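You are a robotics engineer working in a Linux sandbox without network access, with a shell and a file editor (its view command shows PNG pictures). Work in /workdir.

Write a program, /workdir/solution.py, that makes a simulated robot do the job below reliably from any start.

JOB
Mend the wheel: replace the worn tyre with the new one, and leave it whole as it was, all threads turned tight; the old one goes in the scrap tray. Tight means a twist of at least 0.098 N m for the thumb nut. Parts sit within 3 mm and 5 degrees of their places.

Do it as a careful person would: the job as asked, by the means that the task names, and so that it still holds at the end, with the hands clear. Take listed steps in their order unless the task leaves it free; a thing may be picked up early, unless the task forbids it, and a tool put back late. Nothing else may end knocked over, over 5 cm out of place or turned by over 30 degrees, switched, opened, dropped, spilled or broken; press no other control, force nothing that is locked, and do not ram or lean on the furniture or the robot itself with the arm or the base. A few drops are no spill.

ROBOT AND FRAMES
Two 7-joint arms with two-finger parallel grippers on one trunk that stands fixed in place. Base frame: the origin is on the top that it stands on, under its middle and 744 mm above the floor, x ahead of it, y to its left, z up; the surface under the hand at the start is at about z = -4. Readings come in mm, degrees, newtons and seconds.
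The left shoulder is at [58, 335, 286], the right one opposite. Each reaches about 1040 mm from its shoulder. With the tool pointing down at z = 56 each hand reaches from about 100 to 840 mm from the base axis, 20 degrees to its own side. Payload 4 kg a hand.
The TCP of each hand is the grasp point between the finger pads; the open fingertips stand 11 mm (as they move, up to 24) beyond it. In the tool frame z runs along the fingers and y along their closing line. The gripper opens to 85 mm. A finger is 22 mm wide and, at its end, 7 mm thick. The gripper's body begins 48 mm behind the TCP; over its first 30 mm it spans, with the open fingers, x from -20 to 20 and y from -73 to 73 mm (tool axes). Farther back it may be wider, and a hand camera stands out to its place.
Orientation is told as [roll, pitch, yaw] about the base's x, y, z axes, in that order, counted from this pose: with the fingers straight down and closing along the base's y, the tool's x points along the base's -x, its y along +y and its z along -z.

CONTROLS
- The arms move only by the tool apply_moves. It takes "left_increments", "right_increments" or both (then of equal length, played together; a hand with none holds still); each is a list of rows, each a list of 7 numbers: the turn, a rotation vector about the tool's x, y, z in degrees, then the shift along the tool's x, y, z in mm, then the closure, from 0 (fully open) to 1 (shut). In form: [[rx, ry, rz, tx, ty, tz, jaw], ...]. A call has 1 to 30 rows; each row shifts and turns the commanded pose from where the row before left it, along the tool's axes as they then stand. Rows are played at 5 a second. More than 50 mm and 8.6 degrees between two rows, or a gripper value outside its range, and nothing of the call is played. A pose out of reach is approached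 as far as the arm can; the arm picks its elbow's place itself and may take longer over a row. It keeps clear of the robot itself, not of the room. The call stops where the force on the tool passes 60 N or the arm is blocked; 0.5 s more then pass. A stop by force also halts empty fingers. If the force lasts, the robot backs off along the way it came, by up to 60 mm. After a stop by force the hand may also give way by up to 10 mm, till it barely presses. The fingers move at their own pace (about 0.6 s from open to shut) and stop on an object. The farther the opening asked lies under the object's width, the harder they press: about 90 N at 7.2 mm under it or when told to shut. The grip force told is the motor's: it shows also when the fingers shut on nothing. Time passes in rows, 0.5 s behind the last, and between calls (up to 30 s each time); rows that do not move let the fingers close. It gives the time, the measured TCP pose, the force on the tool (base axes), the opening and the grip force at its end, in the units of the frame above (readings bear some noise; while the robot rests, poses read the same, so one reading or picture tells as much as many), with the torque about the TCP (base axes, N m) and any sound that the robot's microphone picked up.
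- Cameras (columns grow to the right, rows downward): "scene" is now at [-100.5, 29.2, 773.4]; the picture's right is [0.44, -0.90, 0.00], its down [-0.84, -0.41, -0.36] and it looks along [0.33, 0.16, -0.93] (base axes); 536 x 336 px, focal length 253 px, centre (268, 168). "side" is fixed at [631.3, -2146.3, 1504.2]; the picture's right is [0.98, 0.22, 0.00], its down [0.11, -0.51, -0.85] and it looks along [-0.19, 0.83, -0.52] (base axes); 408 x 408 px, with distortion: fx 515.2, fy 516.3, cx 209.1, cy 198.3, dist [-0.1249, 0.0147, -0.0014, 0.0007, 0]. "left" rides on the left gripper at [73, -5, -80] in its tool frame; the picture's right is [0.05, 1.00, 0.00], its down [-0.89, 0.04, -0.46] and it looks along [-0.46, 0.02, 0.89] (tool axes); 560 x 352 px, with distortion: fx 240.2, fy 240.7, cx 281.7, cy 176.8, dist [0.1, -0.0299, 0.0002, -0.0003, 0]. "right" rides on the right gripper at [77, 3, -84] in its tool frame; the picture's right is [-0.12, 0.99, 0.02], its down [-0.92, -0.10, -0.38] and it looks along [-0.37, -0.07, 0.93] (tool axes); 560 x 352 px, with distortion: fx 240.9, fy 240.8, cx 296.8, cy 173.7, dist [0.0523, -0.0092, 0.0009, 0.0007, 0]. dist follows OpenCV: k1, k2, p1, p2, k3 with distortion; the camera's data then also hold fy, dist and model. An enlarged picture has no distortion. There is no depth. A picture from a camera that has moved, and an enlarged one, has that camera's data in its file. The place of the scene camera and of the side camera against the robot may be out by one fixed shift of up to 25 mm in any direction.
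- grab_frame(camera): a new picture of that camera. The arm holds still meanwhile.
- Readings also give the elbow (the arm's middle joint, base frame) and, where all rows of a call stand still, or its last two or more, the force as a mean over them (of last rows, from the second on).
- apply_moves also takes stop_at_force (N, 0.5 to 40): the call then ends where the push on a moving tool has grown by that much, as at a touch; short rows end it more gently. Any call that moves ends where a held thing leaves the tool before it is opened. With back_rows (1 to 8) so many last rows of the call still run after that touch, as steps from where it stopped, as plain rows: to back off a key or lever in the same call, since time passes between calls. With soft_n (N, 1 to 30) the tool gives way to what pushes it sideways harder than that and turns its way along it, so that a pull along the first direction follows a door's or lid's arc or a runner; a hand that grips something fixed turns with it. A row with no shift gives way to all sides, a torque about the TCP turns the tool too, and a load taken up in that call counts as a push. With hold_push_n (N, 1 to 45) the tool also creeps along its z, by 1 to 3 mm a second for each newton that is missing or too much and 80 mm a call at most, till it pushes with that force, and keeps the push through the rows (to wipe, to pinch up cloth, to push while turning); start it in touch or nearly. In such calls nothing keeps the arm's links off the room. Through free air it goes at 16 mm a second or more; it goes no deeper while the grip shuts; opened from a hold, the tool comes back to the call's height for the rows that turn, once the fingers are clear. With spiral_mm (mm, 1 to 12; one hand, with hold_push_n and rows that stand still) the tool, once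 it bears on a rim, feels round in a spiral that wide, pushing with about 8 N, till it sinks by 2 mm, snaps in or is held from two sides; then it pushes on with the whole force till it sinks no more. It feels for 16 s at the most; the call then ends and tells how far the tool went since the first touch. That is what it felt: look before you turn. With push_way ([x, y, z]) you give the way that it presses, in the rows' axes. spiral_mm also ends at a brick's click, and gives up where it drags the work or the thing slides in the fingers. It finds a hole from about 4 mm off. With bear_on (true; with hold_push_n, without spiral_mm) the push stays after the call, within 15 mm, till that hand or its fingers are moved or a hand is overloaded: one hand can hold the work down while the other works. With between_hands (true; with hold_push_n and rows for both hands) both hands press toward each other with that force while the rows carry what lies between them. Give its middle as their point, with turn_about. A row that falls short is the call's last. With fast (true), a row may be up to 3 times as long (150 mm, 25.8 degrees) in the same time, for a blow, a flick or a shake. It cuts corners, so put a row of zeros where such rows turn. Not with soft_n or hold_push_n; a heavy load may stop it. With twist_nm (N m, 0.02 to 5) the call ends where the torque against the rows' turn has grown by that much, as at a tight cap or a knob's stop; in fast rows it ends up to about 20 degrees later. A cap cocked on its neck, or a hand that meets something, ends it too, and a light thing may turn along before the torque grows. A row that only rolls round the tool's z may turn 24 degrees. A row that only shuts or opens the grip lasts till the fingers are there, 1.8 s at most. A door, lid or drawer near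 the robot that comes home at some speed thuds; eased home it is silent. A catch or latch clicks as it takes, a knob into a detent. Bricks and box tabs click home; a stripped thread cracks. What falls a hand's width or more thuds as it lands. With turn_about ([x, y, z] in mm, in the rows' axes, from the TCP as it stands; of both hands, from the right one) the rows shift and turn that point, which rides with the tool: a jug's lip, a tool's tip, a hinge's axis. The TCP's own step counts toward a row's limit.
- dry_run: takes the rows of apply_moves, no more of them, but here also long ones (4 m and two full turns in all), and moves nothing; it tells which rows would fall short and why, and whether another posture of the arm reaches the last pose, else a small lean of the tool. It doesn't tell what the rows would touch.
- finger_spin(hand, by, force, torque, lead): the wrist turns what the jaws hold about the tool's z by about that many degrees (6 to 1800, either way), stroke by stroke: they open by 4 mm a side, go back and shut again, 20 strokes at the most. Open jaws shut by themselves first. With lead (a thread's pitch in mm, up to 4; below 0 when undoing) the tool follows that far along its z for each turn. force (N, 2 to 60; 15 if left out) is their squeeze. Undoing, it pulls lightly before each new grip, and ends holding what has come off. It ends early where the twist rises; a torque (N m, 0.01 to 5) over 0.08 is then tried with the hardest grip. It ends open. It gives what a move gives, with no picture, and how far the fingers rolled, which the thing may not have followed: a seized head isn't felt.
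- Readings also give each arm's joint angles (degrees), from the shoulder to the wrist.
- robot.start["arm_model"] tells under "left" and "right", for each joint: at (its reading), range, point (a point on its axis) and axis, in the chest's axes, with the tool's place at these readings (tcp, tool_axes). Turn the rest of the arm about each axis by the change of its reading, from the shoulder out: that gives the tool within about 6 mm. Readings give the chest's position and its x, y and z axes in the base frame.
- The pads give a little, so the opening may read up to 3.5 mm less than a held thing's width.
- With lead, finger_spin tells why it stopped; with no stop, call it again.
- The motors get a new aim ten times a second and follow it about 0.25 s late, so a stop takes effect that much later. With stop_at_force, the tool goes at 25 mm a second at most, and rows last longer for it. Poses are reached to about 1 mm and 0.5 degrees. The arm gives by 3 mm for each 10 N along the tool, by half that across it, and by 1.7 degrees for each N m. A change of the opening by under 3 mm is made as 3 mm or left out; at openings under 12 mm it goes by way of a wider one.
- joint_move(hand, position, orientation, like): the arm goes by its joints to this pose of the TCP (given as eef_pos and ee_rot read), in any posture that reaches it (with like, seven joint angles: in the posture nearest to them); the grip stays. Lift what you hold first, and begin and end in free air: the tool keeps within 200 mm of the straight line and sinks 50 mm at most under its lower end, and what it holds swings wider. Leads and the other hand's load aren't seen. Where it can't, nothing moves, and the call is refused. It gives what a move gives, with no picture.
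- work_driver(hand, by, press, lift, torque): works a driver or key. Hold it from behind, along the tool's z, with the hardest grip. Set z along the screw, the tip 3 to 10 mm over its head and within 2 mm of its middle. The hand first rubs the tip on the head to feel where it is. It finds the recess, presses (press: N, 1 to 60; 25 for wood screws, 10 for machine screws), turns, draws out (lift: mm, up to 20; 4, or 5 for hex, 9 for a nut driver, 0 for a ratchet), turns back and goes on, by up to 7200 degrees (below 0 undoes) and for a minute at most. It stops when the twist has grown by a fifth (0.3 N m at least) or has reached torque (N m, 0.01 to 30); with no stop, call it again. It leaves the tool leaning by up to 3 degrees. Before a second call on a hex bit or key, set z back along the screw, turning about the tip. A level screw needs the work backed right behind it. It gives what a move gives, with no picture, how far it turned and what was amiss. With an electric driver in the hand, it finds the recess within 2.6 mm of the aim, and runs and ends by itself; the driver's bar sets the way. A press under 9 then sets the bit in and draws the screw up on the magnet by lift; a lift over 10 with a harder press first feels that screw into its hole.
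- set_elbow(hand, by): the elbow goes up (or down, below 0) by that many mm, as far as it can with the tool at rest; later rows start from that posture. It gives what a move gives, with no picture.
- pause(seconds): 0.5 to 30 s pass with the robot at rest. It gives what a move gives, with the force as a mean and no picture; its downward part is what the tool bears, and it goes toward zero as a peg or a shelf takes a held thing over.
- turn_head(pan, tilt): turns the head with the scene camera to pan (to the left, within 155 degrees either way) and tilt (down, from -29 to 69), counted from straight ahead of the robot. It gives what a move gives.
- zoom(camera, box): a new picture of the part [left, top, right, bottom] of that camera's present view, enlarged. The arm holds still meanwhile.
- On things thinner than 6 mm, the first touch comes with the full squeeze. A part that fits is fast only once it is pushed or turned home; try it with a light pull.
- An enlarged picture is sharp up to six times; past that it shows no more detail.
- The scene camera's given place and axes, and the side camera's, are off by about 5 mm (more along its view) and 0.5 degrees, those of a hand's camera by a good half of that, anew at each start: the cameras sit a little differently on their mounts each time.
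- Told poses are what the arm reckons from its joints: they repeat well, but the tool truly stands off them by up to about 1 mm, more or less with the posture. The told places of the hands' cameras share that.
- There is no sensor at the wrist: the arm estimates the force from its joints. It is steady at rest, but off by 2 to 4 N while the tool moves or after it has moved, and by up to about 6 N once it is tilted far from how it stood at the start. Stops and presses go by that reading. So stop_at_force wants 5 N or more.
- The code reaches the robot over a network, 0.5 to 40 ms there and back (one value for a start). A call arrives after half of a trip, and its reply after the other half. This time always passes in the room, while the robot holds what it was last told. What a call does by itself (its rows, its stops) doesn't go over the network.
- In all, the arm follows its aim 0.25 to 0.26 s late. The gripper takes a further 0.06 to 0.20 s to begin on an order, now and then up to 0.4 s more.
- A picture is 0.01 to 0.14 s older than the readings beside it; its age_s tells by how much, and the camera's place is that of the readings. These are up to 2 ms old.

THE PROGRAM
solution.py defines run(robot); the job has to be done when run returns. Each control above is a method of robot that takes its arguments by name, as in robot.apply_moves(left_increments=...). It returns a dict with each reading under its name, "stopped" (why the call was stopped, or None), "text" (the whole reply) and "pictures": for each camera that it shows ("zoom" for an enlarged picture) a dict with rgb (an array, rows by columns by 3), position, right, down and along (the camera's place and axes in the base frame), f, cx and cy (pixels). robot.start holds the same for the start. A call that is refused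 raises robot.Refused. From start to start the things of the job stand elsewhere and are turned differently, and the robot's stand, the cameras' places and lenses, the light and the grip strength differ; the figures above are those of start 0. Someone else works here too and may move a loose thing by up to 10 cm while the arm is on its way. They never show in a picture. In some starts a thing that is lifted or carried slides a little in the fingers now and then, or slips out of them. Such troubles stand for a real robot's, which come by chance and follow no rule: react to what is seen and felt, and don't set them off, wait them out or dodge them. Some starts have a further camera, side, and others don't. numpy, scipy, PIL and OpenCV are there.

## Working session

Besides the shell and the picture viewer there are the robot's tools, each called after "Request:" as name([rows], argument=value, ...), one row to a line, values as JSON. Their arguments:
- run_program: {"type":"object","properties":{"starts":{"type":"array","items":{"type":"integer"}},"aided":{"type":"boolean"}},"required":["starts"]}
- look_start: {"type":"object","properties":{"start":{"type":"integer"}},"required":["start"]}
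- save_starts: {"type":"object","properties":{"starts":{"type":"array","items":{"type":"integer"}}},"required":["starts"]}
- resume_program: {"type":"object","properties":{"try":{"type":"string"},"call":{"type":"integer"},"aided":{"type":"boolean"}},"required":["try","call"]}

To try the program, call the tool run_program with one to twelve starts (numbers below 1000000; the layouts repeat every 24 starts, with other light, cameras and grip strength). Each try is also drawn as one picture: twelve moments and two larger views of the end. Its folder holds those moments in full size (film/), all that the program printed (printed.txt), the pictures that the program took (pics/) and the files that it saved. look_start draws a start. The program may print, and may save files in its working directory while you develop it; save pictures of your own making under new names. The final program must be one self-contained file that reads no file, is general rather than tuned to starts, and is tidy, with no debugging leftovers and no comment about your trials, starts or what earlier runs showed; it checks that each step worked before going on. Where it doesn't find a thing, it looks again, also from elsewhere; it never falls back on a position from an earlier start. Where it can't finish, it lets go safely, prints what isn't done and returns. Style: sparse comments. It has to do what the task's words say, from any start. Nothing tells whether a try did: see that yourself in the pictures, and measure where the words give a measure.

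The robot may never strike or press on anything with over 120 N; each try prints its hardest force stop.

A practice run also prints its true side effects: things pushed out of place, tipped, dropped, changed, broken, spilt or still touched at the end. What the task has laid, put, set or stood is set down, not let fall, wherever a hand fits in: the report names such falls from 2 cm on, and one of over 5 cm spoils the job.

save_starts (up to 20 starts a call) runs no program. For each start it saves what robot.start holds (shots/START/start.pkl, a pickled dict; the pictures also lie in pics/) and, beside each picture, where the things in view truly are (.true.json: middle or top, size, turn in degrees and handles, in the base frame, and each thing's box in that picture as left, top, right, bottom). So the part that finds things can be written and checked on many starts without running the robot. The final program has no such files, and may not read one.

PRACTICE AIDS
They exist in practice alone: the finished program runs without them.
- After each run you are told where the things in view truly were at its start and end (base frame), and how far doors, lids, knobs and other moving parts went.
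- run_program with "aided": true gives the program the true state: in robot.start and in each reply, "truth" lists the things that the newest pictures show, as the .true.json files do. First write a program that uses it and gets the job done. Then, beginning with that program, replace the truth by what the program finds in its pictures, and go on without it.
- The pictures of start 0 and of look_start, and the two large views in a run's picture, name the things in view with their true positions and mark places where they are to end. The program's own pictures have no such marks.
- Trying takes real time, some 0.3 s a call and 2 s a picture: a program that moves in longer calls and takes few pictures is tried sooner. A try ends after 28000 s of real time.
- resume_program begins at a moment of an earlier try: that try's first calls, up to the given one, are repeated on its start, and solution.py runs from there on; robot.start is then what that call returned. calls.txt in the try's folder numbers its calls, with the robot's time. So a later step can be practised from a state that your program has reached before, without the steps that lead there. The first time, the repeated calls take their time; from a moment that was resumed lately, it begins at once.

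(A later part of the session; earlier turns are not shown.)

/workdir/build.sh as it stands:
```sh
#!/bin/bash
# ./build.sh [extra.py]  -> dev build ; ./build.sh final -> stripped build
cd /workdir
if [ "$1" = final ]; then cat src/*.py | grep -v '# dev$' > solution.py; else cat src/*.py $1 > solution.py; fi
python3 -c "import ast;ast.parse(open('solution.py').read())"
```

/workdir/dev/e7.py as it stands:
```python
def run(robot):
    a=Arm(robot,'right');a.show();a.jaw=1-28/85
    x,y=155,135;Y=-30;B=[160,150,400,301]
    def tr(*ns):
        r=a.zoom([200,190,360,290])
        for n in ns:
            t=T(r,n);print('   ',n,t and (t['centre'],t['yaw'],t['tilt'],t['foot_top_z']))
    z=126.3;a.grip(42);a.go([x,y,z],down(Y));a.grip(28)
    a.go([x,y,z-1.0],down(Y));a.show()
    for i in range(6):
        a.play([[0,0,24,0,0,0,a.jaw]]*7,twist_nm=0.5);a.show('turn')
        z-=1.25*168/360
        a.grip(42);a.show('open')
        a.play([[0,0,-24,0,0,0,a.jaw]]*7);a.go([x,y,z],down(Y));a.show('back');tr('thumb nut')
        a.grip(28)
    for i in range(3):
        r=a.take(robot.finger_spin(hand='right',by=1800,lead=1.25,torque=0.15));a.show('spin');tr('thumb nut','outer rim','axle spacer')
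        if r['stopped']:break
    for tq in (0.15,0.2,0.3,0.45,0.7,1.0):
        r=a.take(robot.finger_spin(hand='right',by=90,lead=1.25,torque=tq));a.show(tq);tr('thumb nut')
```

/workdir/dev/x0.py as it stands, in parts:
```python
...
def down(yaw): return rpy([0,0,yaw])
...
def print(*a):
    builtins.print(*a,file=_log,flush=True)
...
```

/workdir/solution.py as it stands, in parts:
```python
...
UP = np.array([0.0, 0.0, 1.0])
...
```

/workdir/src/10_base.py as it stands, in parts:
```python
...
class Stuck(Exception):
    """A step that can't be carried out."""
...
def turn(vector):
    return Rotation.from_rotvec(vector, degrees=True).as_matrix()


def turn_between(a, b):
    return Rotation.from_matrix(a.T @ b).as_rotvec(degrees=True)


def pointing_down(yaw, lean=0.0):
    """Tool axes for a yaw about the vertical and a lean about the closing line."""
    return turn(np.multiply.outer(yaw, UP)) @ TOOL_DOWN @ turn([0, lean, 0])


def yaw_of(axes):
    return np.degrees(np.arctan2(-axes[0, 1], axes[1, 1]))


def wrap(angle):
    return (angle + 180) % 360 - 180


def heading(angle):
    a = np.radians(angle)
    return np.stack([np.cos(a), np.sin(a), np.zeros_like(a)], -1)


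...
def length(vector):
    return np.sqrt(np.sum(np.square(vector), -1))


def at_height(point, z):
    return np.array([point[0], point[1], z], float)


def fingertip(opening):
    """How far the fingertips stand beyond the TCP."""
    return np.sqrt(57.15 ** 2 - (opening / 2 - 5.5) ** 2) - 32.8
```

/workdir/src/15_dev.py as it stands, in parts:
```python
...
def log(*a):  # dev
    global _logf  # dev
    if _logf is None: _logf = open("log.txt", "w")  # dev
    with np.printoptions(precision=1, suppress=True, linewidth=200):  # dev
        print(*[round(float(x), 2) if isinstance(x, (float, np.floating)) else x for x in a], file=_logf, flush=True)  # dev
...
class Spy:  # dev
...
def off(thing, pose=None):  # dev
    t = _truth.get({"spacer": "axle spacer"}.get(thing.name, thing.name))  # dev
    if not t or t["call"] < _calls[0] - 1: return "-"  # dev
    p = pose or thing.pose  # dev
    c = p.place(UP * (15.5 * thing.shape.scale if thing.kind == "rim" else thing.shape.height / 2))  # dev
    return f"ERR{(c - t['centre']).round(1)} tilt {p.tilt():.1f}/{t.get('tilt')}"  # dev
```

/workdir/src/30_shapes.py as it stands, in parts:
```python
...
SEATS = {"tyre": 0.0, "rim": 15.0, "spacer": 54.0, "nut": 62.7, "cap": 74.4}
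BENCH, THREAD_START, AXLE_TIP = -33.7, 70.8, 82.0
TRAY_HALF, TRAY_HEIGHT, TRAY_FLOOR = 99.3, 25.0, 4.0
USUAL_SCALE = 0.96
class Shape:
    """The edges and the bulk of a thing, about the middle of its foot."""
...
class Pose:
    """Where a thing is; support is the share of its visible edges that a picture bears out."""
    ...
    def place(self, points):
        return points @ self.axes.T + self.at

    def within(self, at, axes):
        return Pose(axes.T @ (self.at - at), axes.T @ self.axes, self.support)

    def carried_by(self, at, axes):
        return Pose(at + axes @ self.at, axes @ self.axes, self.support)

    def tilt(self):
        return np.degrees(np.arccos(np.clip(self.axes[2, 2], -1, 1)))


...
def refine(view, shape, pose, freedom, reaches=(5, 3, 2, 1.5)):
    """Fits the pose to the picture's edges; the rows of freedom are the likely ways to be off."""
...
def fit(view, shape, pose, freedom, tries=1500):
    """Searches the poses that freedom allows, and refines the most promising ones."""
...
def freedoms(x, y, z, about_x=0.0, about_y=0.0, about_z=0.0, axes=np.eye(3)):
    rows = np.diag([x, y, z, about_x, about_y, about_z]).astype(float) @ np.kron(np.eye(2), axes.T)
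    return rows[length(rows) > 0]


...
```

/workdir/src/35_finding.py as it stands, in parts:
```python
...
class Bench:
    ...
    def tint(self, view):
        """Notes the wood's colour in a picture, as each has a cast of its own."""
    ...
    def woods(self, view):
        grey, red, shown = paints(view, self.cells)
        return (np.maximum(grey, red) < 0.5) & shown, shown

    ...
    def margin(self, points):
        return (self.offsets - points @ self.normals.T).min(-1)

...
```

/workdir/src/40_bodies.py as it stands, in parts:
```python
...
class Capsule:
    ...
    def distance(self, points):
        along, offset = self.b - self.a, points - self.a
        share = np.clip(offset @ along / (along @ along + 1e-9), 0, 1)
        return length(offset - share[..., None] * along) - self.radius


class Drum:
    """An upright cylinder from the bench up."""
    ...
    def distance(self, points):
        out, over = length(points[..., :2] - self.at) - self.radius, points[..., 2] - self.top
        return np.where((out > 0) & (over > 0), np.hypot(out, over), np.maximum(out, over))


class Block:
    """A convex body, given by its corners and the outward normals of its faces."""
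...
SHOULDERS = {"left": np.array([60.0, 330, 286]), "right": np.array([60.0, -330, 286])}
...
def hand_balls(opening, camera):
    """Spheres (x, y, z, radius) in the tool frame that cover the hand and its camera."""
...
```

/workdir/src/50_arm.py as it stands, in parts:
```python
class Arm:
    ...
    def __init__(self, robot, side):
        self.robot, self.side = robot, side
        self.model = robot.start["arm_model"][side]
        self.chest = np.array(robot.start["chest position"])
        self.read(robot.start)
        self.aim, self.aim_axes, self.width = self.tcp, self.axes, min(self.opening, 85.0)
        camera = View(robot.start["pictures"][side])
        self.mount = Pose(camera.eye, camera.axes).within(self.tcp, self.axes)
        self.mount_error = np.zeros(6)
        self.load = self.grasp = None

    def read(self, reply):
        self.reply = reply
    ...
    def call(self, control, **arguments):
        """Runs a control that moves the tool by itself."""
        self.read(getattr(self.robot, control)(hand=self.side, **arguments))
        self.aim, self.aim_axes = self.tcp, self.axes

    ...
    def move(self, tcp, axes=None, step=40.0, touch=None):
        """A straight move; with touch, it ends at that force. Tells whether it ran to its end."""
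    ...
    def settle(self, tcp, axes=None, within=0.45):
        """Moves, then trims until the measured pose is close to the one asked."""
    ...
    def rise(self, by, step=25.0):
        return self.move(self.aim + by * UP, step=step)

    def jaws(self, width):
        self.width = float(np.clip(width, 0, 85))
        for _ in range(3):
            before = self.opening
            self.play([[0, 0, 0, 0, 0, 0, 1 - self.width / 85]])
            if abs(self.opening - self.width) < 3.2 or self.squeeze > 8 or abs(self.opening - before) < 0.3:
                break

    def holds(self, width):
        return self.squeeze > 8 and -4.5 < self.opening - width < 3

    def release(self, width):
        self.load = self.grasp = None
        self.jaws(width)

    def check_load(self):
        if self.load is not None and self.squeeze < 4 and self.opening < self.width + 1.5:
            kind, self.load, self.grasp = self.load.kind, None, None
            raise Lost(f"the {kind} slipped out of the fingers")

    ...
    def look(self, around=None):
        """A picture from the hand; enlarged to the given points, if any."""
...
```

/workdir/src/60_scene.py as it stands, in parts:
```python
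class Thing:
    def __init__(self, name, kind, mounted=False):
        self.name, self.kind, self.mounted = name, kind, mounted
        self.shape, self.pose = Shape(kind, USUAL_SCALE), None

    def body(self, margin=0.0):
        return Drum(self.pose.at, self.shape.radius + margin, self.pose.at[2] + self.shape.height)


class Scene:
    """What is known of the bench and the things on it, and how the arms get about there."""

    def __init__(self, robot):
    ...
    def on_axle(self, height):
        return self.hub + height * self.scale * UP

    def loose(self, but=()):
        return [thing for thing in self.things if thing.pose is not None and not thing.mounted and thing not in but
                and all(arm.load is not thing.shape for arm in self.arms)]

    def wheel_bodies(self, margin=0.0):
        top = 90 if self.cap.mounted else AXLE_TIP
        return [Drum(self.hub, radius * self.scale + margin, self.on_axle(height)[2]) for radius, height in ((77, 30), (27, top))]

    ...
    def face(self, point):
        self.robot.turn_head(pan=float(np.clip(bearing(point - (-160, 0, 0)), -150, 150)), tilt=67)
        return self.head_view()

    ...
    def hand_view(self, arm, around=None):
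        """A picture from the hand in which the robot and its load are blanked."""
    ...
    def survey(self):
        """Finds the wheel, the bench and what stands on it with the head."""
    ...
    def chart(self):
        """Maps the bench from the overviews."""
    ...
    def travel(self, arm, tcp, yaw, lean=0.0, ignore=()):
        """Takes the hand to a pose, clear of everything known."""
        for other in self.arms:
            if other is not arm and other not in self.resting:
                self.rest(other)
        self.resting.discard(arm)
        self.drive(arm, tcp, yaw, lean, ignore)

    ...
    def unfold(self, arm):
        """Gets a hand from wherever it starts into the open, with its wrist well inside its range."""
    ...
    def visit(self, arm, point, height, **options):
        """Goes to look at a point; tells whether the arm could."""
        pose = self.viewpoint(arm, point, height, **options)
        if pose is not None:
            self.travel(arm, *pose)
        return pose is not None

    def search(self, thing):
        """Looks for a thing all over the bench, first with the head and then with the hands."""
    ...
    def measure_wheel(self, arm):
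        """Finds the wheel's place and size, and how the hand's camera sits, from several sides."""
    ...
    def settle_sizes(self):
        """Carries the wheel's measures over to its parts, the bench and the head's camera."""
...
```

```bash
cd /workdir && cat > src/70_repair.py <<'E'


# Per kind: width between the pads, fingertips over the foot, and the grip's distance from the middle.
GRIPS = {"cap": (20, 2.6, 0), "nut": (34, 1.8, 0), "spacer": (26, 1.2, 0), "rim": (35.6, 30, 0), "tyre": (26.6, 12.4, 62.5)}
PITCH, TIGHT, LOOSENING, CAP_PUSH = 1.25, 0.25, 1.2, 46.0


class Missed(Stuck):
    """A step that failed this time and may be tried again."""


def grip_width(thing):
    return GRIPS[thing.kind][0] * thing.shape.scale


def gape(thing):
    return grip_width(thing) + (13 if thing.kind == "tyre" else 18)


def planned_grasp(thing, lean, side):
    """The pose of a level thing in the frame of the tool that holds it."""
    width, height, offset = np.array(GRIPS[thing.kind]) * thing.shape.scale
    axes = pointing_down(0.0, lean)
    tcp = (height + 11 * abs(np.sin(np.radians(lean)))) * UP - axes @ [0, side * offset, fingertip(width)]
    return Pose(np.zeros(3)).within(tcp, axes)


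def surroundings(shape, pose, margin):
    ring = (shape.radius + margin) * heading(np.arange(0.0, 360, 30))
    return pose.place(np.vstack([ring - margin / 2 * UP, ring + min(shape.height, 27) * UP, [(shape.height + margin) * UP]]))


class Repair(Scene):
    """The steps of the job."""

    def __init__(self, robot):
        super().__init__(robot)
        self.fitter = self.helper = None
        self.spoilt_spots = []

    def prepare(self):
        self.survey()
        self.helper, self.fitter = sorted(self.arms, key=lambda arm: length(SHOULDERS[arm.side] - self.hub))
        for arm in self.arms:
            self.unfold(arm)
        glimpses = []
        with suppress(Stuck):
            if self.visit(self.helper, self.on_axle(30), 150):
                glimpses.append(self.helper.look(self.on_axle(30) + 105 * heading(np.arange(0.0, 360, 30))))
        self.rest(self.helper)
        self.overviews.append(self.hand_view(self.helper))
        self.measure_wheel(self.fitter)
        error = self.touch_cap(9) - self.on_axle(CAP_TOP)[2]
        log("cap touch", error)  # dev
        if abs(error) > 12:
            raise Stuck("the axle cap is not where it was seen")
        self.hub = self.hub + error * UP
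        self.fitter.mount_error[2] -= error
        for view in glimpses:
            wheel = fit(view, Shape("wheel", self.scale, self.dots), Pose(self.hub), freedoms(4, 4, 4))
            log("helper", wheel.at - self.hub, wheel.support)  # dev
            if wheel.support > 0.5:
                self.helper.mount_error[:3] = view.tool.T @ (self.hub - wheel.at)
        self.settle_sizes()
        for thing in (self.new, self.tray):
            if thing.pose is None:
                self.search(thing)
                self.chart()

    def stance(self, arm, thing, grasp, at, lean, like=None):
        """The best yaw in which to hold a thing at a place, and the room that it leaves."""
        yaws = (yaw_of(arm.aim_axes) if like is None else like) + np.arange(-180.0, 180, 7.5)
        axes = pointing_down(yaws, lean)
        ignore = [thing] + [other for other in self.loose() if other.body().distance(at + UP) < 0]
        space = self.space(arm, ignore, hand_balls(gape(thing), arm.mount.at), length((at - self.hub)[:2]) > 60, False)
        room = np.min([space.room(at + lift * UP - axes @ grasp.at, axes) for lift in (0, 45, 95)], 0)
        merit = np.minimum(room, 16) + 0.1 * np.minimum(room, 40) - 0.06 * abs(yaws - yaws[24])
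        if self.tray in ignore:
            merit += 3 * abs(np.sin(2 * np.radians(yaws - yaw_of(self.tray.pose.axes))))
        best = np.argmax(merit - 100 * (room < 3))
        return yaws[best], room[best]

    def choose_hold(self, thing, places, arms):
        """An arm, lean and grasp that serve at all the places, or None."""
        options = []
        for arm in arms:
            for lean in (0.0, -12.0, -22.0):
                for side in (1, -1) if thing.kind == "tyre" else (1,):
                    grasp = planned_grasp(thing, lean, side)
                    yaws, rooms = np.transpose([self.stance(arm, thing, grasp, at, lean) for at in places])
                    ease = min(rooms.min(), 20) - 0.01 * abs(yaws - yaw_of(arm.aim_axes)).sum()
                    options.append((ease, rooms.min(), arm, lean, grasp))
                _, room, *hold = max(options, key=lambda option: option[0])
                if room > 12:
                    return hold
        return hold if room > 3 else None

    def free_spot(self, thing, holds):
        """Bare bench near the wheel where each of the holds has room for the thing."""
        bench = self.bench
        wood, shown = bench.woods(bench.tint(self.face(self.hub)))
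        taken = ndimage.binary_opening(shown & ~wood, iterations=2) | ~(bench.bare | wood) | (bench.margin(bench.cells) < 30)
        clear = ndimage.distance_transform_edt(~taken) * bench.STEP
        for body in [other.body(12) for other in self.loose([thing])] + self.wheel_bodies(8) + self.spoilt_spots + self.fixtures:
            clear = np.minimum(clear, body.distance(bench.cells))
        cells, clear = bench.cells[::3, ::3].reshape(-1, 3), clear[::3, ::3].ravel() - thing.shape.radius
        cost = length(cells - self.hub) - 4 * np.minimum(clear, 35) - np.minimum(bench.margin(cells), 130)
        for k in np.argsort(np.where(clear > 8, cost, np.inf))[:min(np.sum(clear > 8), 500)]:
            if all(self.stance(arm, thing, grasp, cells[k], lean)[1] > 12 for arm, lean, grasp in holds):
                return cells[k]
        raise Stuck(f"there is no room on the bench for the {thing.name}")

    def examine(self, arm, thing, pose, freedom, margin=12):
        seen = fit(arm.look(surroundings(thing.shape, pose, margin)), thing.shape, pose, freedom)
        log("examine", thing.name, seen.at - pose.at, seen.support, off(thing, seen))  # dev
        return seen

    def check_grasp(self, arm, thing, view=None):
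        """Sees how the thing sits in the fingers now."""
        pose = arm.grasp.carried_by(arm.tcp, arm.axes)
        view = view or arm.look(surroundings(thing.shape, pose, 14))
        pose = arm.grasp.carried_by(view.tcp, view.tool)
        twist = 2.0 * (thing is self.rim)
        steady = refine(view, thing.shape, pose, freedoms(0.3, 0.3, 0.1, 0.3, 0.3, twist, view.tool), (4, 2, 1.5))
        shifted = fit(view, thing.shape, pose, freedoms(3, 1, 4, 4, 7, twist, view.tool), 4000)
        seen = shifted if shifted.support > steady.support + 0.07 else steady
        log("grasp", thing.name, view.tool.T @ (steady.at - pose.at), steady.support, view.tool.T @ (shifted.at - pose.at), shifted.support, off(thing, seen))  # dev
        if seen.support > 0.45:
            arm.grasp = seen.within(view.tcp, view.tool)
        return seen.support > 0.45

    def lower(self, arm, z, force=9.0, step=3.0):
        """Goes down to a height, or until something really bears the tool."""
        free = arm.force[2]
        for _ in range(5):
            before = arm.tcp[2]
            if arm.move(at_height(arm.aim, z), step=step, touch=force):
                break
            if before - arm.tcp[2] < 0.8 or arm.force[2] - free > force - 2:
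                break

    def locate(self, thing):
        """Finds a loose thing from close by."""
        for searched in (False, True):
            if searched:
                self.search(thing)
            for arm in sorted(self.arms, key=lambda arm: arm in self.resting):
                if self.visit(arm, thing.pose.at, 150 if thing.shape.radius > 60 else 120):
                    if self.spot(thing, [self.hand_view(arm)], thing.pose.at, 170):
                        return
                    break
        raise Missed(f"the {thing.name} could not be made out")

    def pick(self, thing, arm, lean, grasp):
        """Closes the fingers on a thing and lifts it clear."""
        clear = thing.shape.height - GRIPS[thing.kind][1] * self.scale + 10
        if thing.mounted:
            clear = max(clear, self.on_axle(AXLE_TIP - GRIPS[thing.kind][1] + 10)[2] - thing.pose.at[2])
        yaw, _ = self.stance(arm, thing, grasp, thing.pose.at, lean, thing.last_yaw)
        axes = pointing_down(yaw, lean)
        arm.jaws(gape(thing))
        self.travel(arm, thing.pose.at + clear * UP - axes @ grasp.at, yaw, lean)
        slack = 1.0 if thing.mounted else 3.0
        seen = self.examine(arm, thing, thing.pose, freedoms(slack, slack, 0.3, about_z=3 * (thing is self.rim)))
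        if seen.support > 0.5:
            thing.pose = Pose(at_height(seen.at, thing.pose.at[2]), seen.axes)
        elif not thing.mounted:
            raise Missed(f"the {thing.name} is no longer where it was")
        tcp = thing.pose.at - axes @ grasp.at
        arm.move(at_height(tcp, arm.aim[2]))
        self.lower(arm, tcp[2], 10, 5)
        if arm.tcp[2] > tcp[2] + 3:
            arm.move(tcp + clear * UP)
            thing.last_yaw = yaw + 60
            raise Missed(f"the fingers met something beside the {thing.name}")
        arm.settle(tcp, axes, 0.6)
        arm.jaws(grip_width(thing) - thing.pinch)
        if not arm.holds(grip_width(thing)):
            arm.release(gape(thing))
            arm.rise(clear)
            raise Missed(f"the fingers did not close on the {thing.name}")
        arm.load, arm.grasp = thing.shape, thing.pose.within(arm.tcp, arm.axes)
        arm.grasp.at[1] = grasp.at[1]
        if thing.mounted:
            self.draw_off(arm, thing)
        else:
            arm.rise(25, 12)

    def draw_off(self, arm, thing):
        """Lifts a held part along the axle until it is free of it."""
        top = arm.aim[2] + self.on_axle(AXLE_TIP + 9)[2] - arm.grasp.carried_by(arm.aim, arm.aim_axes).at[2]
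        thing.mounted = False
        if thing is self.cap:
            arm.move(at_height(arm.aim, top + 8), step=2)
        else:
            for _ in range(3):
                if arm.move(at_height(arm.aim, top), step=5, touch=20):
                    break
        if arm.tcp[2] < top - 4:
            arm.release(gape(thing))
            arm.move(at_height(arm.aim, top + 10))
            thing.mounted = True
            raise Missed(f"the {thing.name} does not come off")

    def carry(self, arm, thing, at, over, like=None):
        """Brings a held thing over a place."""
        lean = float(np.clip(round(arm.lean()), -25, 25))
        yaw, room = self.stance(arm, thing, arm.grasp, at, lean, like)
        if room < 0:
            raise Missed(f"the {thing.name} can't be brought to its place in this grasp")
        self.travel(arm, at + over * UP - pointing_down(yaw, lean) @ arm.grasp.at, yaw, lean)

    def level_axes(self, arm):
        """Tool axes that hold the load level."""
        up = arm.aim_axes @ arm.grasp.axes[:, 2]
        return turn(np.degrees(np.cross(up, UP))) @ arm.aim_axes

    def set_down(self, arm, thing, at):
        """Lowers a held thing until it stands, and lets go; tells whether it got down."""
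        axes = self.level_axes(arm)
        tcp, above = at - axes @ arm.grasp.at, arm.aim[2]
        arm.move(at_height(tcp, above), axes)
        self.lower(arm, tcp[2] + 5, step=5)
        self.lower(arm, tcp[2] - 5, 7, 1.2)
        standing = arm.grasp.carried_by(arm.tcp, arm.axes)
        log("set down", thing.name, standing.at - at)  # dev
        if standing.at[2] > at[2] + 4.5:
            arm.move(at_height(arm.aim, above))
            return False
        thing.pose, thing.last_yaw = Pose(at_height(standing.at, at[2]), turn(yaw_of(standing.axes) * UP)), yaw_of(arm.axes)
        self.let_go(arm, thing, arm.tcp[2] + 30)
        return True

    def let_go(self, arm, thing, z):
        arm.move(at_height(arm.aim, arm.tcp[2]))
        arm.release(grip_width(thing) + 10)
        arm.move(at_height(arm.aim, z), step=12)

    def lay_aside(self, arm, thing, next_holds=()):
        hold = arm, float(round(arm.lean())), arm.grasp
        for _ in range(4):
            kept = []
            if self.rim.mounted and self.worn.mounted:
                spot = self.free_spot(self.rim, [(self.fitter, 0.0, planned_grasp(self.rim, 0, 1))])
                kept = [Drum(spot, self.rim.shape.radius + 12, 40)]
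            self.spoilt_spots += kept
            spot = self.free_spot(thing, [hold, *next_holds])
            self.spoilt_spots = [body for body in self.spoilt_spots if body not in kept]
            self.carry(arm, thing, spot, 28)
            self.check_grasp(arm, thing)
            if self.set_down(arm, thing, spot):
                return
            self.spoilt_spots.append(Drum(spot, 10, 40))
        raise Stuck(f"the {thing.name} could not be set down")

    def scrap(self, arm, thing):
        for _ in range(4):
            aimed = self.tray.pose.at
            self.carry(arm, thing, aimed, 85)
            if not self.spot(self.tray, [self.hand_view(arm)], aimed, 150):
                self.spot(self.tray, [self.bench.tint(self.face(aimed))], aimed, 150)
            elif length(self.tray.pose.at - aimed) < 25:
                break
        else:
            raise Missed("the scrap tray is no longer where it was")
        floor = self.tray.pose.at + TRAY_FLOOR * self.scale * UP
        self.carry(arm, thing, floor, 38)
        self.check_grasp(arm, thing)
        away = at_height(arm.aim_axes @ arm.grasp.at, 0)
        if not self.set_down(arm, thing, floor + 3 * away / length(away)):
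            raise Missed("the worn tyre does not go down into the tray")
        arm.rise(45)
        seen = self.examine(arm, thing, thing.pose, freedoms(3, 3, 2, 2, 2))
        if seen.support > 0.5 and (seen.tilt() > 4.5 or length(seen.at - floor) > 30):
            raise Missed("the worn tyre does not lie flat in the tray")

    def mount(self, arm, thing):
        """Threads a held part onto the axle and lowers it to where it rests."""
        rest = self.on_axle({"nut": THREAD_START, "cap": AXLE_TIP - 4}.get(thing.kind, SEATS[thing.kind]))
        entry = self.on_axle(HUB_TOP if thing.kind == "tyre" else AXLE_TIP)[2]
        like = yaw_of(arm.aim_axes) - yaw_of(arm.aim_axes @ arm.grasp.axes) if thing.kind not in ("tyre", "nut") else None
        self.carry(arm, thing, rest, self.on_axle(AXLE_TIP + 12)[2] - rest[2], like)
        for attempt in range(4):
            view = arm.look(np.vstack([surroundings(thing.shape, arm.grasp.carried_by(arm.tcp, arm.axes), 14),
                                       surroundings(thing.shape, Pose(rest), 0)[:24 * (thing.kind == "tyre")]]))
            if not self.check_grasp(arm, thing, view) or length(turn_between(arm.aim_axes, self.level_axes(arm))) > 12:
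                raise Missed(f"the {thing.name} sits badly in the fingers")
            axle = rest
            if thing.kind == "tyre":
                hub = fit(view, Shape("hub", self.scale), Pose(self.hub), freedoms(1.5, 1.5, 1))
                log("hub", hub.at - self.hub, hub.support)  # dev
                axle = at_height(hub.at, rest[2]) if hub.support > 0.5 else rest
            axes = self.level_axes(arm)
            tcp, above = axle - axes @ arm.grasp.at, arm.aim[2]
            arm.move(at_height(tcp, above), axes)
            arm.settle(tcp + (entry + 4 - rest[2]) * UP, axes)
            self.lower(arm, tcp[2] + max(entry - 6 - rest[2], -3), step=1.5)
            if arm.tcp[2] - tcp[2] < entry - rest[2] - 3:
                self.lower(arm, tcp[2] - 3, 11, 3.5)
            if thing is self.cap and arm.tcp[2] - tcp[2] < 3:
                arm.move(arm.aim - 7 * UP, step=1.5, touch=25)
            log("mount", thing.name, arm.tcp - tcp)  # dev
            if arm.tcp[2] - tcp[2] < 2.2:
                break
            arm.move(at_height(arm.aim, above), step=8)
        else:
            raise Missed(f"the {thing.name} does not go onto the axle")
        thing.pose = Pose(rest, turn(yaw_of(arm.axes @ arm.grasp.axes) * UP))
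        thing.mounted, thing.last_yaw = True, yaw_of(arm.axes)
        self.let_go(arm, thing, self.on_axle(CAP_TOP + 12)[2] + fingertip(30))
        seen = self.examine(arm, thing, thing.pose, freedoms(1, 1, 3, 1.5, 1.5, 3 * (thing is self.rim)))
        if seen.support < 0.4 or seen.at[2] > rest[2] + 3.5:
            thing.mounted = False
            raise Missed(f"the {thing.name} is not in its seat")

    def on_wheel(self, thing):
        """Looks whether a part last known at the wheel sits on the axle."""
        if length((thing.pose.at - self.hub)[:2]) > 45:
            return False
        seat = Pose(self.on_axle(THREAD_START if thing is self.nut else SEATS[thing.kind]), thing.pose.axes)
        self.visit(self.fitter, seat.at, self.on_axle(135)[2] - seat.at[2])
        seen = self.examine(self.fitter, thing, seat, freedoms(1, 1, 3, 1.5, 1.5, 12 * (thing is self.rim)))
        thing.mounted = seen.support > 0.5 and length((seen.at - seat.at)[:2]) < 3 and seen.at[2] < seat.at[2] + (8 if thing is self.cap else 3)
        if thing.mounted:
            thing.pose = seat
        return thing.mounted

    def shift(self, thing, put):
        """Takes a thing from wherever it is and puts it: on the axle, in the tray or aside."""
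        for attempt in range(8):
            try:
                if self.shift_once(thing, put):
                    return
                trouble = Stuck(f"the {thing.name} is out of reach")
            except (Lost, Missed) as error:
                trouble = error
                log("TROUBLE", error)  # dev
                with suppress(Lost):
                    self.free_hands(thing)
        raise Stuck(str(trouble))

    def shift_once(self, thing, put):
        arm = next((arm for arm in self.arms if arm.load is thing.shape), None)
        if arm is None:
            if not thing.mounted and self.on_wheel(thing) and put == self.mount:
                return True
            if not thing.mounted:
                self.locate(thing)
            goals = {self.mount: [self.on_axle(SEATS[thing.kind])], self.scrap: [self.tray.pose.at]}.get(put, [])
            able = [self.fitter, self.helper][:2 if thing.kind == "tyre" else 1]
            hold = self.choose_hold(thing, [thing.pose.at] + goals, able)
            if hold is None:
                first, second = self.choose_hold(thing, [thing.pose.at], self.arms), self.choose_hold(thing, goals or [self.hub], able)
                if first is None or second is None:
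                    raise Stuck(f"the {thing.name} is out of reach")
                self.pick(thing, *first)
                self.lay_aside(first[0], thing, [second])
                return False
            log("hold", thing.name, hold[0].side, hold[1], hold[2].at)  # dev
            arm = hold[0]
            self.pick(thing, *hold)
        put(arm, thing)
        return True

    def free_hands(self, thing):
        """After a mishap: notes where a thing fell, or lays it down if it is still held."""
        for arm in self.arms:
            if arm.load is not None:
                self.lay_aside(arm, thing)
            elif arm.lost_at is not None:
                thing.pose, arm.lost_at = Pose(at_height(arm.lost_at, self.bench.z), thing.pose.axes), None
                thing.pinch = 12.0
                arm.jaws(gape(thing))
                arm.move(at_height(arm.aim, max(arm.aim[2], self.on_axle(CAP_TOP + 36)[2])))

    def turning_arc(self):
        """The middle and the width of the widest range of yaws that the fitter has over the axle."""
        yaws = np.arange(0.0, 360, 5)
        space = self.space(self.fitter, balls=hand_balls(52, self.fitter.mount.at), wheel=False, other=False)
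        blocked = yaws[space.room(self.on_axle(92), pointing_down(yaws)) < 10]
        slack = abs(wrap(yaws[:, None] - blocked)).min(1, initial=180)
        return yaws[slack.argmax()], float(np.clip(2 * slack.max() - 20, 30, 120))

    def spin_nut(self, way, torque):
        """Turns the nut stroke by stroke (way 1 does it up) until something is felt; tells what."""
        arm, grasp = self.fitter, planned_grasp(self.nut, 0, 1)
        middle, stroke = self.turning_arc()
        axes = pointing_down(middle + way * stroke / 2)
        arm.jaws(grip_width(self.nut) + 12)
        self.travel(arm, self.on_axle(AXLE_TIP + 10) - axes @ grasp.at, yaw_of(axes))
        height = self.nut_height()
        self.lower(arm, (self.on_axle(height) - axes @ grasp.at)[2], 10, 5)
        for _ in range(int(9 * 360 / stroke)):
            tcp = self.on_axle(np.clip(height, SEATS["nut"], THREAD_START)) - axes @ grasp.at
            if length(arm.tcp - tcp) > 0.9 or length(turn_between(arm.axes, axes)) > 4:
                arm.settle(tcp, axes, 0.6)
            arm.call("finger_spin", by=way * stroke, lead=way * PITCH, torque=torque)
            arm.width = arm.opening - 6 * (arm.squeeze > 8)
            height -= arm.reply["fingers rolled"] / 360 * PITCH / self.scale
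            if arm.stopped:
                break
        return arm.stopped or ""

    def nut_height(self):
        """How high on the axle the nut is seen."""
        arm, shape = self.fitter, self.nut.shape
        view = arm.look(surroundings(shape, Pose(self.on_axle(67)), 14))
        seen = max((refine(view, shape, Pose(self.on_axle(height)), freedoms(0.1, 0.1, 2))
                    for height in np.arange(SEATS["nut"], THREAD_START + 3, 1.2)), key=lambda pose: pose.support)
        log("nut height", (seen.at[2] - self.hub[2]) / self.scale, seen.support, off(self.nut, seen))  # dev
        if seen.support < 0.4:
            raise Missed("the thumb nut is not on the axle")
        self.nut.pose = seen
        return (seen.at[2] - self.hub[2]) / self.scale

    def clear_axle(self):
        self.fitter.release(grip_width(self.nut) + 12)
        self.fitter.move(at_height(self.fitter.aim, self.on_axle(AXLE_TIP + 12)[2] + fingertip(40)), step=12)

    def undo_nut(self):
        arm = self.fitter
        for _ in range(4):
            if "come off" in self.spin_nut(-1, LOOSENING) and arm.holds(grip_width(self.nut)):
                arm.load, arm.grasp = self.nut.shape, planned_grasp(self.nut, 0, 1)
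                try:
                    self.draw_off(arm, self.nut)
                except (Lost, Missed):
                    self.free_hands(self.nut)
                break
            self.clear_axle()
            if self.nut_height() > THREAD_START - 0.7:
                break
        else:
            raise Stuck("the thumb nut does not come undone")
        self.shift(self.nut, self.lay_aside)

    def tighten_nut(self):
        for _ in range(4):
            felt = self.spin_nut(1, TIGHT)
            self.clear_axle()
            if "torque asked for" in felt:
                if self.nut_height() < SEATS["nut"] + 1.6:
                    return
                self.spin_nut(-1, LOOSENING)
                self.lower(self.fitter, self.fitter.aim[2] - 8)
                self.clear_axle()
        raise Stuck("the thumb nut does not come tight")

    def touch_cap(self, force):
        """Presses on the cap with shut fingers and tells the height of its top."""
        arm = self.fitter
        arm.jaws(0)
        top = self.on_axle(CAP_TOP) + fingertip(0) * UP
        yaw, _ = self.stance(arm, self.cap, planned_grasp(self.cap, 0, 1), self.on_axle(CAP_TOP), 0)
        self.travel(arm, top + 16 * UP, yaw)
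        arm.settle(top + 14 * UP)
        free = arm.force[2]
        self.lower(arm, top[2] - 14, 8, 1.2)
        for _ in range(6):
            missing = force - (arm.force[2] - free)
            if missing < 4:
                break
            arm.move(arm.aim - min(0.28 * missing, 7) * UP, step=1.2)
        if force > 15:
            arm.move(at_height(arm.aim, arm.tcp[2] - 2.5), step=3)
        height = arm.tcp[2] - fingertip(0)
        arm.move(at_height(arm.aim, arm.tcp[2] + 16))
        return height

    def press_cap(self):
        for push in (CAP_PUSH, CAP_PUSH + 7):
            proud = self.touch_cap(push) - self.on_axle(CAP_TOP)[2]
            log("cap proud", proud)  # dev
            if abs(proud) < 1.2:
                return
        raise Stuck("the axle cap does not go home")

    def withdraw(self):
        """Puts down whatever is held and takes both hands clear."""
        for arm in self.arms:
            for thing in self.things:
                if arm.load is thing.shape:
                    with suppress(Stuck):
                        self.lay_aside(arm, thing)
                if arm.load is thing.shape:
                    with suppress(Stuck):
                        above = arm.aim[2]
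                        self.lower(arm, self.bench.z + 15)
                        self.let_go(arm, thing, above)
            if self.wall is not None and arm not in self.resting:
                with suppress(Stuck):
                    self.rest(arm)

    def steps(self):
        return [
            ("find the wheel, the new tyre and the tray", self.prepare),
            ("pull off the axle cap", lambda: self.shift(self.cap, self.lay_aside)),
            ("undo the thumb nut", self.undo_nut),
            ("take off the spacer", lambda: self.shift(self.spacer, self.lay_aside)),
            ("take off the outer rim", lambda: self.shift(self.rim, self.lay_aside)),
            ("put the worn tyre in the scrap tray", lambda: self.shift(self.worn, self.scrap)),
            ("fit the new tyre", lambda: self.shift(self.new, self.mount)),
            ("refit the outer rim", lambda: self.shift(self.rim, self.mount)),
            ("refit the spacer", lambda: self.shift(self.spacer, self.mount)),
            ("refit the thumb nut", lambda: self.shift(self.nut, self.mount)),
            ("tighten the thumb nut", self.tighten_nut),
            ("refit the axle cap", lambda: self.shift(self.cap, self.mount)),
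            ("press the axle cap home", self.press_cap),
        ]


def run(robot):
    robot = Spy(robot)  # dev
    repair = Repair(robot)
    steps = repair.steps()
    try:
        while steps:
            log("STEP", steps[0][0], "real", round(time.time() - _t0))  # dev
            steps[0][1]()
            steps.pop(0)
        print("The wheel is mended and the worn tyre is in the scrap tray.")
    except (Stuck, robot.Refused) as trouble:
        print(f"Stopped: {trouble}. Not done: {'; '.join(name for name, _ in steps)}.")
    repair.withdraw()
E
python3 - <<'E'
s=open('/workdir/src/30_shapes.py').read()
s=s.replace("BENCH, THREAD_START, AXLE_TIP = -33.7, 70.8, 82.0","BENCH, HUB_TOP, THREAD_START, AXLE_TIP, CAP_TOP = -33.7, 10.7, 70.8, 82.0, 89.3")
open('/workdir/src/30_shapes.py','w').write(s)
s=open('/workdir/src/60_scene.py').read()
s=s.replace('''Shape(kind, USUAL_SCALE), None

    def body(self, margin=0.0):
''','''Shape(kind, USUAL_SCALE), None
        self.last_yaw, self.pinch = None, 7.5

    def body(self, margin=0.0):
        if self.kind == "tray":
            half = TRAY_HALF * self.shape.scale + margin
            corners = [(x, y, z) for x in (-half, half) for y in (-half, half) for z in (0, self.shape.height)]
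            return Block(self.pose.place(np.array(corners)), [*heading(yaw_of(self.pose.axes) + np.arange(8) * 45.0), UP])
''')
open('/workdir/src/60_scene.py','w').write(s)
s=open('/workdir/src/50_arm.py').read()
s=s.replace('''        self.load = self.grasp = None

    def read''','''        self.load = self.grasp = self.lost_at = None

    def read''').replace('''            kind, self.load, self.grasp''','''            self.lost_at = self.grasp.carried_by(self.tcp, self.axes).at
            kind, self.load, self.grasp''')
open('/workdir/src/50_arm.py','w').write(s)
E
./build.sh; grep -o '"name": "[a-z ]*"' -h shots/*/pics/*.true.json | sort | uniq -c
```

```text
    136 "name": "axle cap"
      4 "name": "axle spacer"
     66 "name": "flanged bush"
    154 "name": "new tyre"
     48 "name": "oil can"
    154 "name": "outer rim"
    154 "name": "reflector ring"
    253 "name": "scrap tray"
    154 "name": "thumb nut"
    118 "name": "wheel leaflet"
    154 "name": "worn tyre"
```

Request:
run_program(starts=[2], aided=true)

```text
start 2: the program ran to its end; ended at 121 s after 81 calls; force stops 0; side effects: none; picture: runs/016_start2/film.png
truly, at the start (base frame, mm): new tyre middle [259.0, 380.0, 7.0], turned -27.0 degrees; outer rim middle [155.0, 135.0, 59.0], turned -96.0 degrees; reflector ring middle [155.0, 135.0, 64.0], turned -96.0 degrees; flanged bush middle [155.0, 135.0, 74.0], turned -96.0 degrees; thumb nut middle [155.0, 135.0, 96.0], turned -96.0 degrees; axle cap middle [155.0, 135.0, 110.0], turned -96.0 degrees; worn tyre middle [155.0, 135.0, 41.0], turned -96.0 degrees; scrap tray top [235.0, -122.0, -1.0], turned -139.0 degrees; wheel leaflet middle [506.0, 16.0, 130.0], turned -92.0 degrees; scrap tray middle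 [235.0, -122.0, 7.0], turned -139.0 degrees
truly, at the end (base frame, mm): new tyre middle [259.0, 380.0, 7.0], turned -27.0 degrees; outer rim middle [155.0, 135.0, 59.0], turned -96.0 degrees; reflector ring middle [155.0, 135.0, 64.0], turned -96.0 degrees; flanged bush middle [155.0, 135.0, 74.0], turned -96.0 degrees; axle spacer middle [155.0, 135.0, 86.0], turned -96.0 degrees; thumb nut middle [155.0, 135.0, 96.0], turned -96.0 degrees; axle cap middle [216.0, 250.0, 2.0], turned -20.0 degrees; worn tyre middle [155.0, 135.0, 41.0], turned -96.0 degrees; scrap tray top [235.0, -122.0, -1.0], turned -139.0 degrees; oil can middle [495.0, -450.0, 81.0], turned -156.0 degrees
Stopped: the thumb nut is not on the axle. Not done: undo the thumb nut; take off the spacer; take off the outer rim; put the worn tyre in the scrap tray; fit the new tyre; refit the outer rim; refit the spacer; refit the thumb nut; tighten the thumb nut; refit the axle cap; press the axle cap home.
```

```bash
cd /workdir && cat > lg.sh <<'E'
#!/bin/bash
# lg.sh RUN[_startS] [all]   events only, or all calls
for d in /workdir/runs/$(printf %03d ${1%%_*})_start${2:-*}; do echo "== ${d##*/}"
if [ -z "$3" ]; then grep -v '^   \. .*off [0-9]*\( fingers rolled.*strokes: [0-9]*\| stops so far: [0-9]*\)*$' $d/log.txt; else cat $d/log.txt; fi | sed -e 's/play<//; s/  */ /g; s/\[ /[/g; s/\.\([] ]\)/\1/g; s/ stops so far: [0-9]*//; s/hand out of reach, approached as far as the arm can/OOR/; s/stopped in row \([0-9]*\) ([a-z]* hand)/@\1/' | cut -c1-260; done
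E
./lg.sh 16
```

```text
== 016_start2
STEP find the wheel, the new tyre and the tray real 0
spot new tyre [274.8 377.1 -6.4] 0.81 ERR[15.8 -2.9 -1 ] tilt 0.0/0
spot scrap tray [240.9 -115 -6.4] 0.99 ERR[5.9 7 -1.4] tilt 0.0/0
chart [173.9 128.1 26 ] [246 486 648 672] [array([551., 55]), array([506., -505])]
route right [374 -40 339 0 0] [417 -460 339 -200 0] [417 -460 339 -200 0]
route left [412 473 379 -76 0] [174 128 379 -91 0] [174 128 205 -91 0]
route left [174 128 339 -91 0] [260 330 339 -105 0] [190 687 339 -110 0] [190 687 339 -110 0]
  21 l 36.5 call<raise_elbow<drive [191.3 686.2 338.3] -110 F [-0.9 -0.5 -0.1] op 85.1 0.0 q [59 -16 117 92 14 82 -13] off 76 left OOR: row 1
  23 l 39.2 call<raise_elbow<drive [189.9 688.2 338.2] -110 F [-1 0 0] op 85.1 0.0 q [69 -12 134 91 9 81 -6] off 42 left OOR: row 1
route right [417 -460 339 160 0] [174 128 339 160 0] [174 128 245 160 0]
wheel [153.8 136.6 38.4] 0.95 23.7 0.29
route right [174 128 245 160 0] [154 112 245 280 0] [154 112 192 280 0]
  29 r 52.2 call<raise_elbow<drive [153.3 111.7 245.1] -80 F [1.2 -0.8 0.7] op 85.1 0.0 q [78 22 0 90 0 67 22] off 5 right OOR: row 1
wheel [153.3 131.6 35.5] 0.96 23.98 -0.14
route right [154 111 214 -80 0] [153 132 214 40 0] [153 132 214 40 0]
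wheel [157.1 134.7 36.7] 0.97 23.84 0.06
route right [153 131 214 40 0] [132 135 214 -200 0] [132 135 176 -200 0]
wheel [152.7 136.4 35 ] 0.96 23.9 -0.06
adjust [2.7 1.5 0 -0 0.6 -0 154.5 134.5 25.4] 997 0.26
route right [132 135 176 160 0] [155 135 176 160 0] [155 135 154 160 0]
  47 r 77.4 move<lower [154.1 134.6 140.9] 160 F [-0.2 -1.9 2.2] op 0.0 67.3 q [96 34 27 96 -18 55 -82] off 65 @14: TOUCH
  48 r 78.9 move<lower [154.2 134.6 140.9] 160 F [-0.1 0.1 1.4] op 0.0 68.6 q [96 34 27 96 -18 55 -82] off 65 @5: TOUCH
cap touch 2.43
helper [-0.2 -1.5 5.7] 0.89
head error [2.1 -3.1 -20.8] 0.97
spot new tyre [257 382.4 -5.8] 0.99 -
spot scrap tray [249.2 -114.8 -5.8] 0.99 -
chart [154.5 134.5 27.8] [222 486 642 642] [array([529., 40]), array([503., -482])]
STEP pull off the axle cap real 61
hold axle cap right 0.0 [0 0 26.8]
route right [154 134 157 160 0] [155 135 157 160 0] [155 135 151 160 0]
examine axle cap [-0.5 0.6 0 ] 0.94 ERR[-0.9 0.1 -0.7] tilt 0.0/0
  59 r 92.7 move<draw_off [154.5 135.4 153.2] 160 F [-1.5 -1.2 -0.1] op 19.6 48.3 q [96 33 27 95 -17 56 -83] off 63 heard: pop
route right [154 135 153 160 0] [214 248 153 235 0] [214 248 49 235 0]
grasp axle cap [-0.4 -0.3 -0 ] 0.92 [-0.6 -0.4 0.1] 0.9 ERR[-1.6 -1.1 -0.4] tilt 0.6/0
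  69 r 103.8 move<lower [214.7 248.5 21.1] -125 F [-1.2 -0.1 2.6] op 19.6 48.8 q [78 56 6 71 -6 53 -16] off 11 @9: TOUCH
  70 r 105.4 move<lower [214.7 248.5 21.1] -125 F [-1.5 0 3.5] op 19.6 48.8 q [78 56 6 71 -6 53 -16] off 11 @5: TOUCH
set down axle cap [-0.2 0.1 -0 ]
STEP undo the thumb nut real 86
route right [215 248 144 -125 0] [155 135 144 -160 0] [155 135 144 -160 0]
nut height 63.32 0.33 ERR[-0.5 -0.4 0.4] tilt 0.0/0
route right [155 135 339 -160 0] [389 -520 339 -165 0] [389 -520 339 -165 0]
  80 r 120.6 call<raise_elbow<drive [387.8 -520.1 338.9] -165 F [0.3 -0.5 1.3] op 46.0 0.1 q [113 -11 139 91 7 81 40] off 32 right OOR: row 1
```

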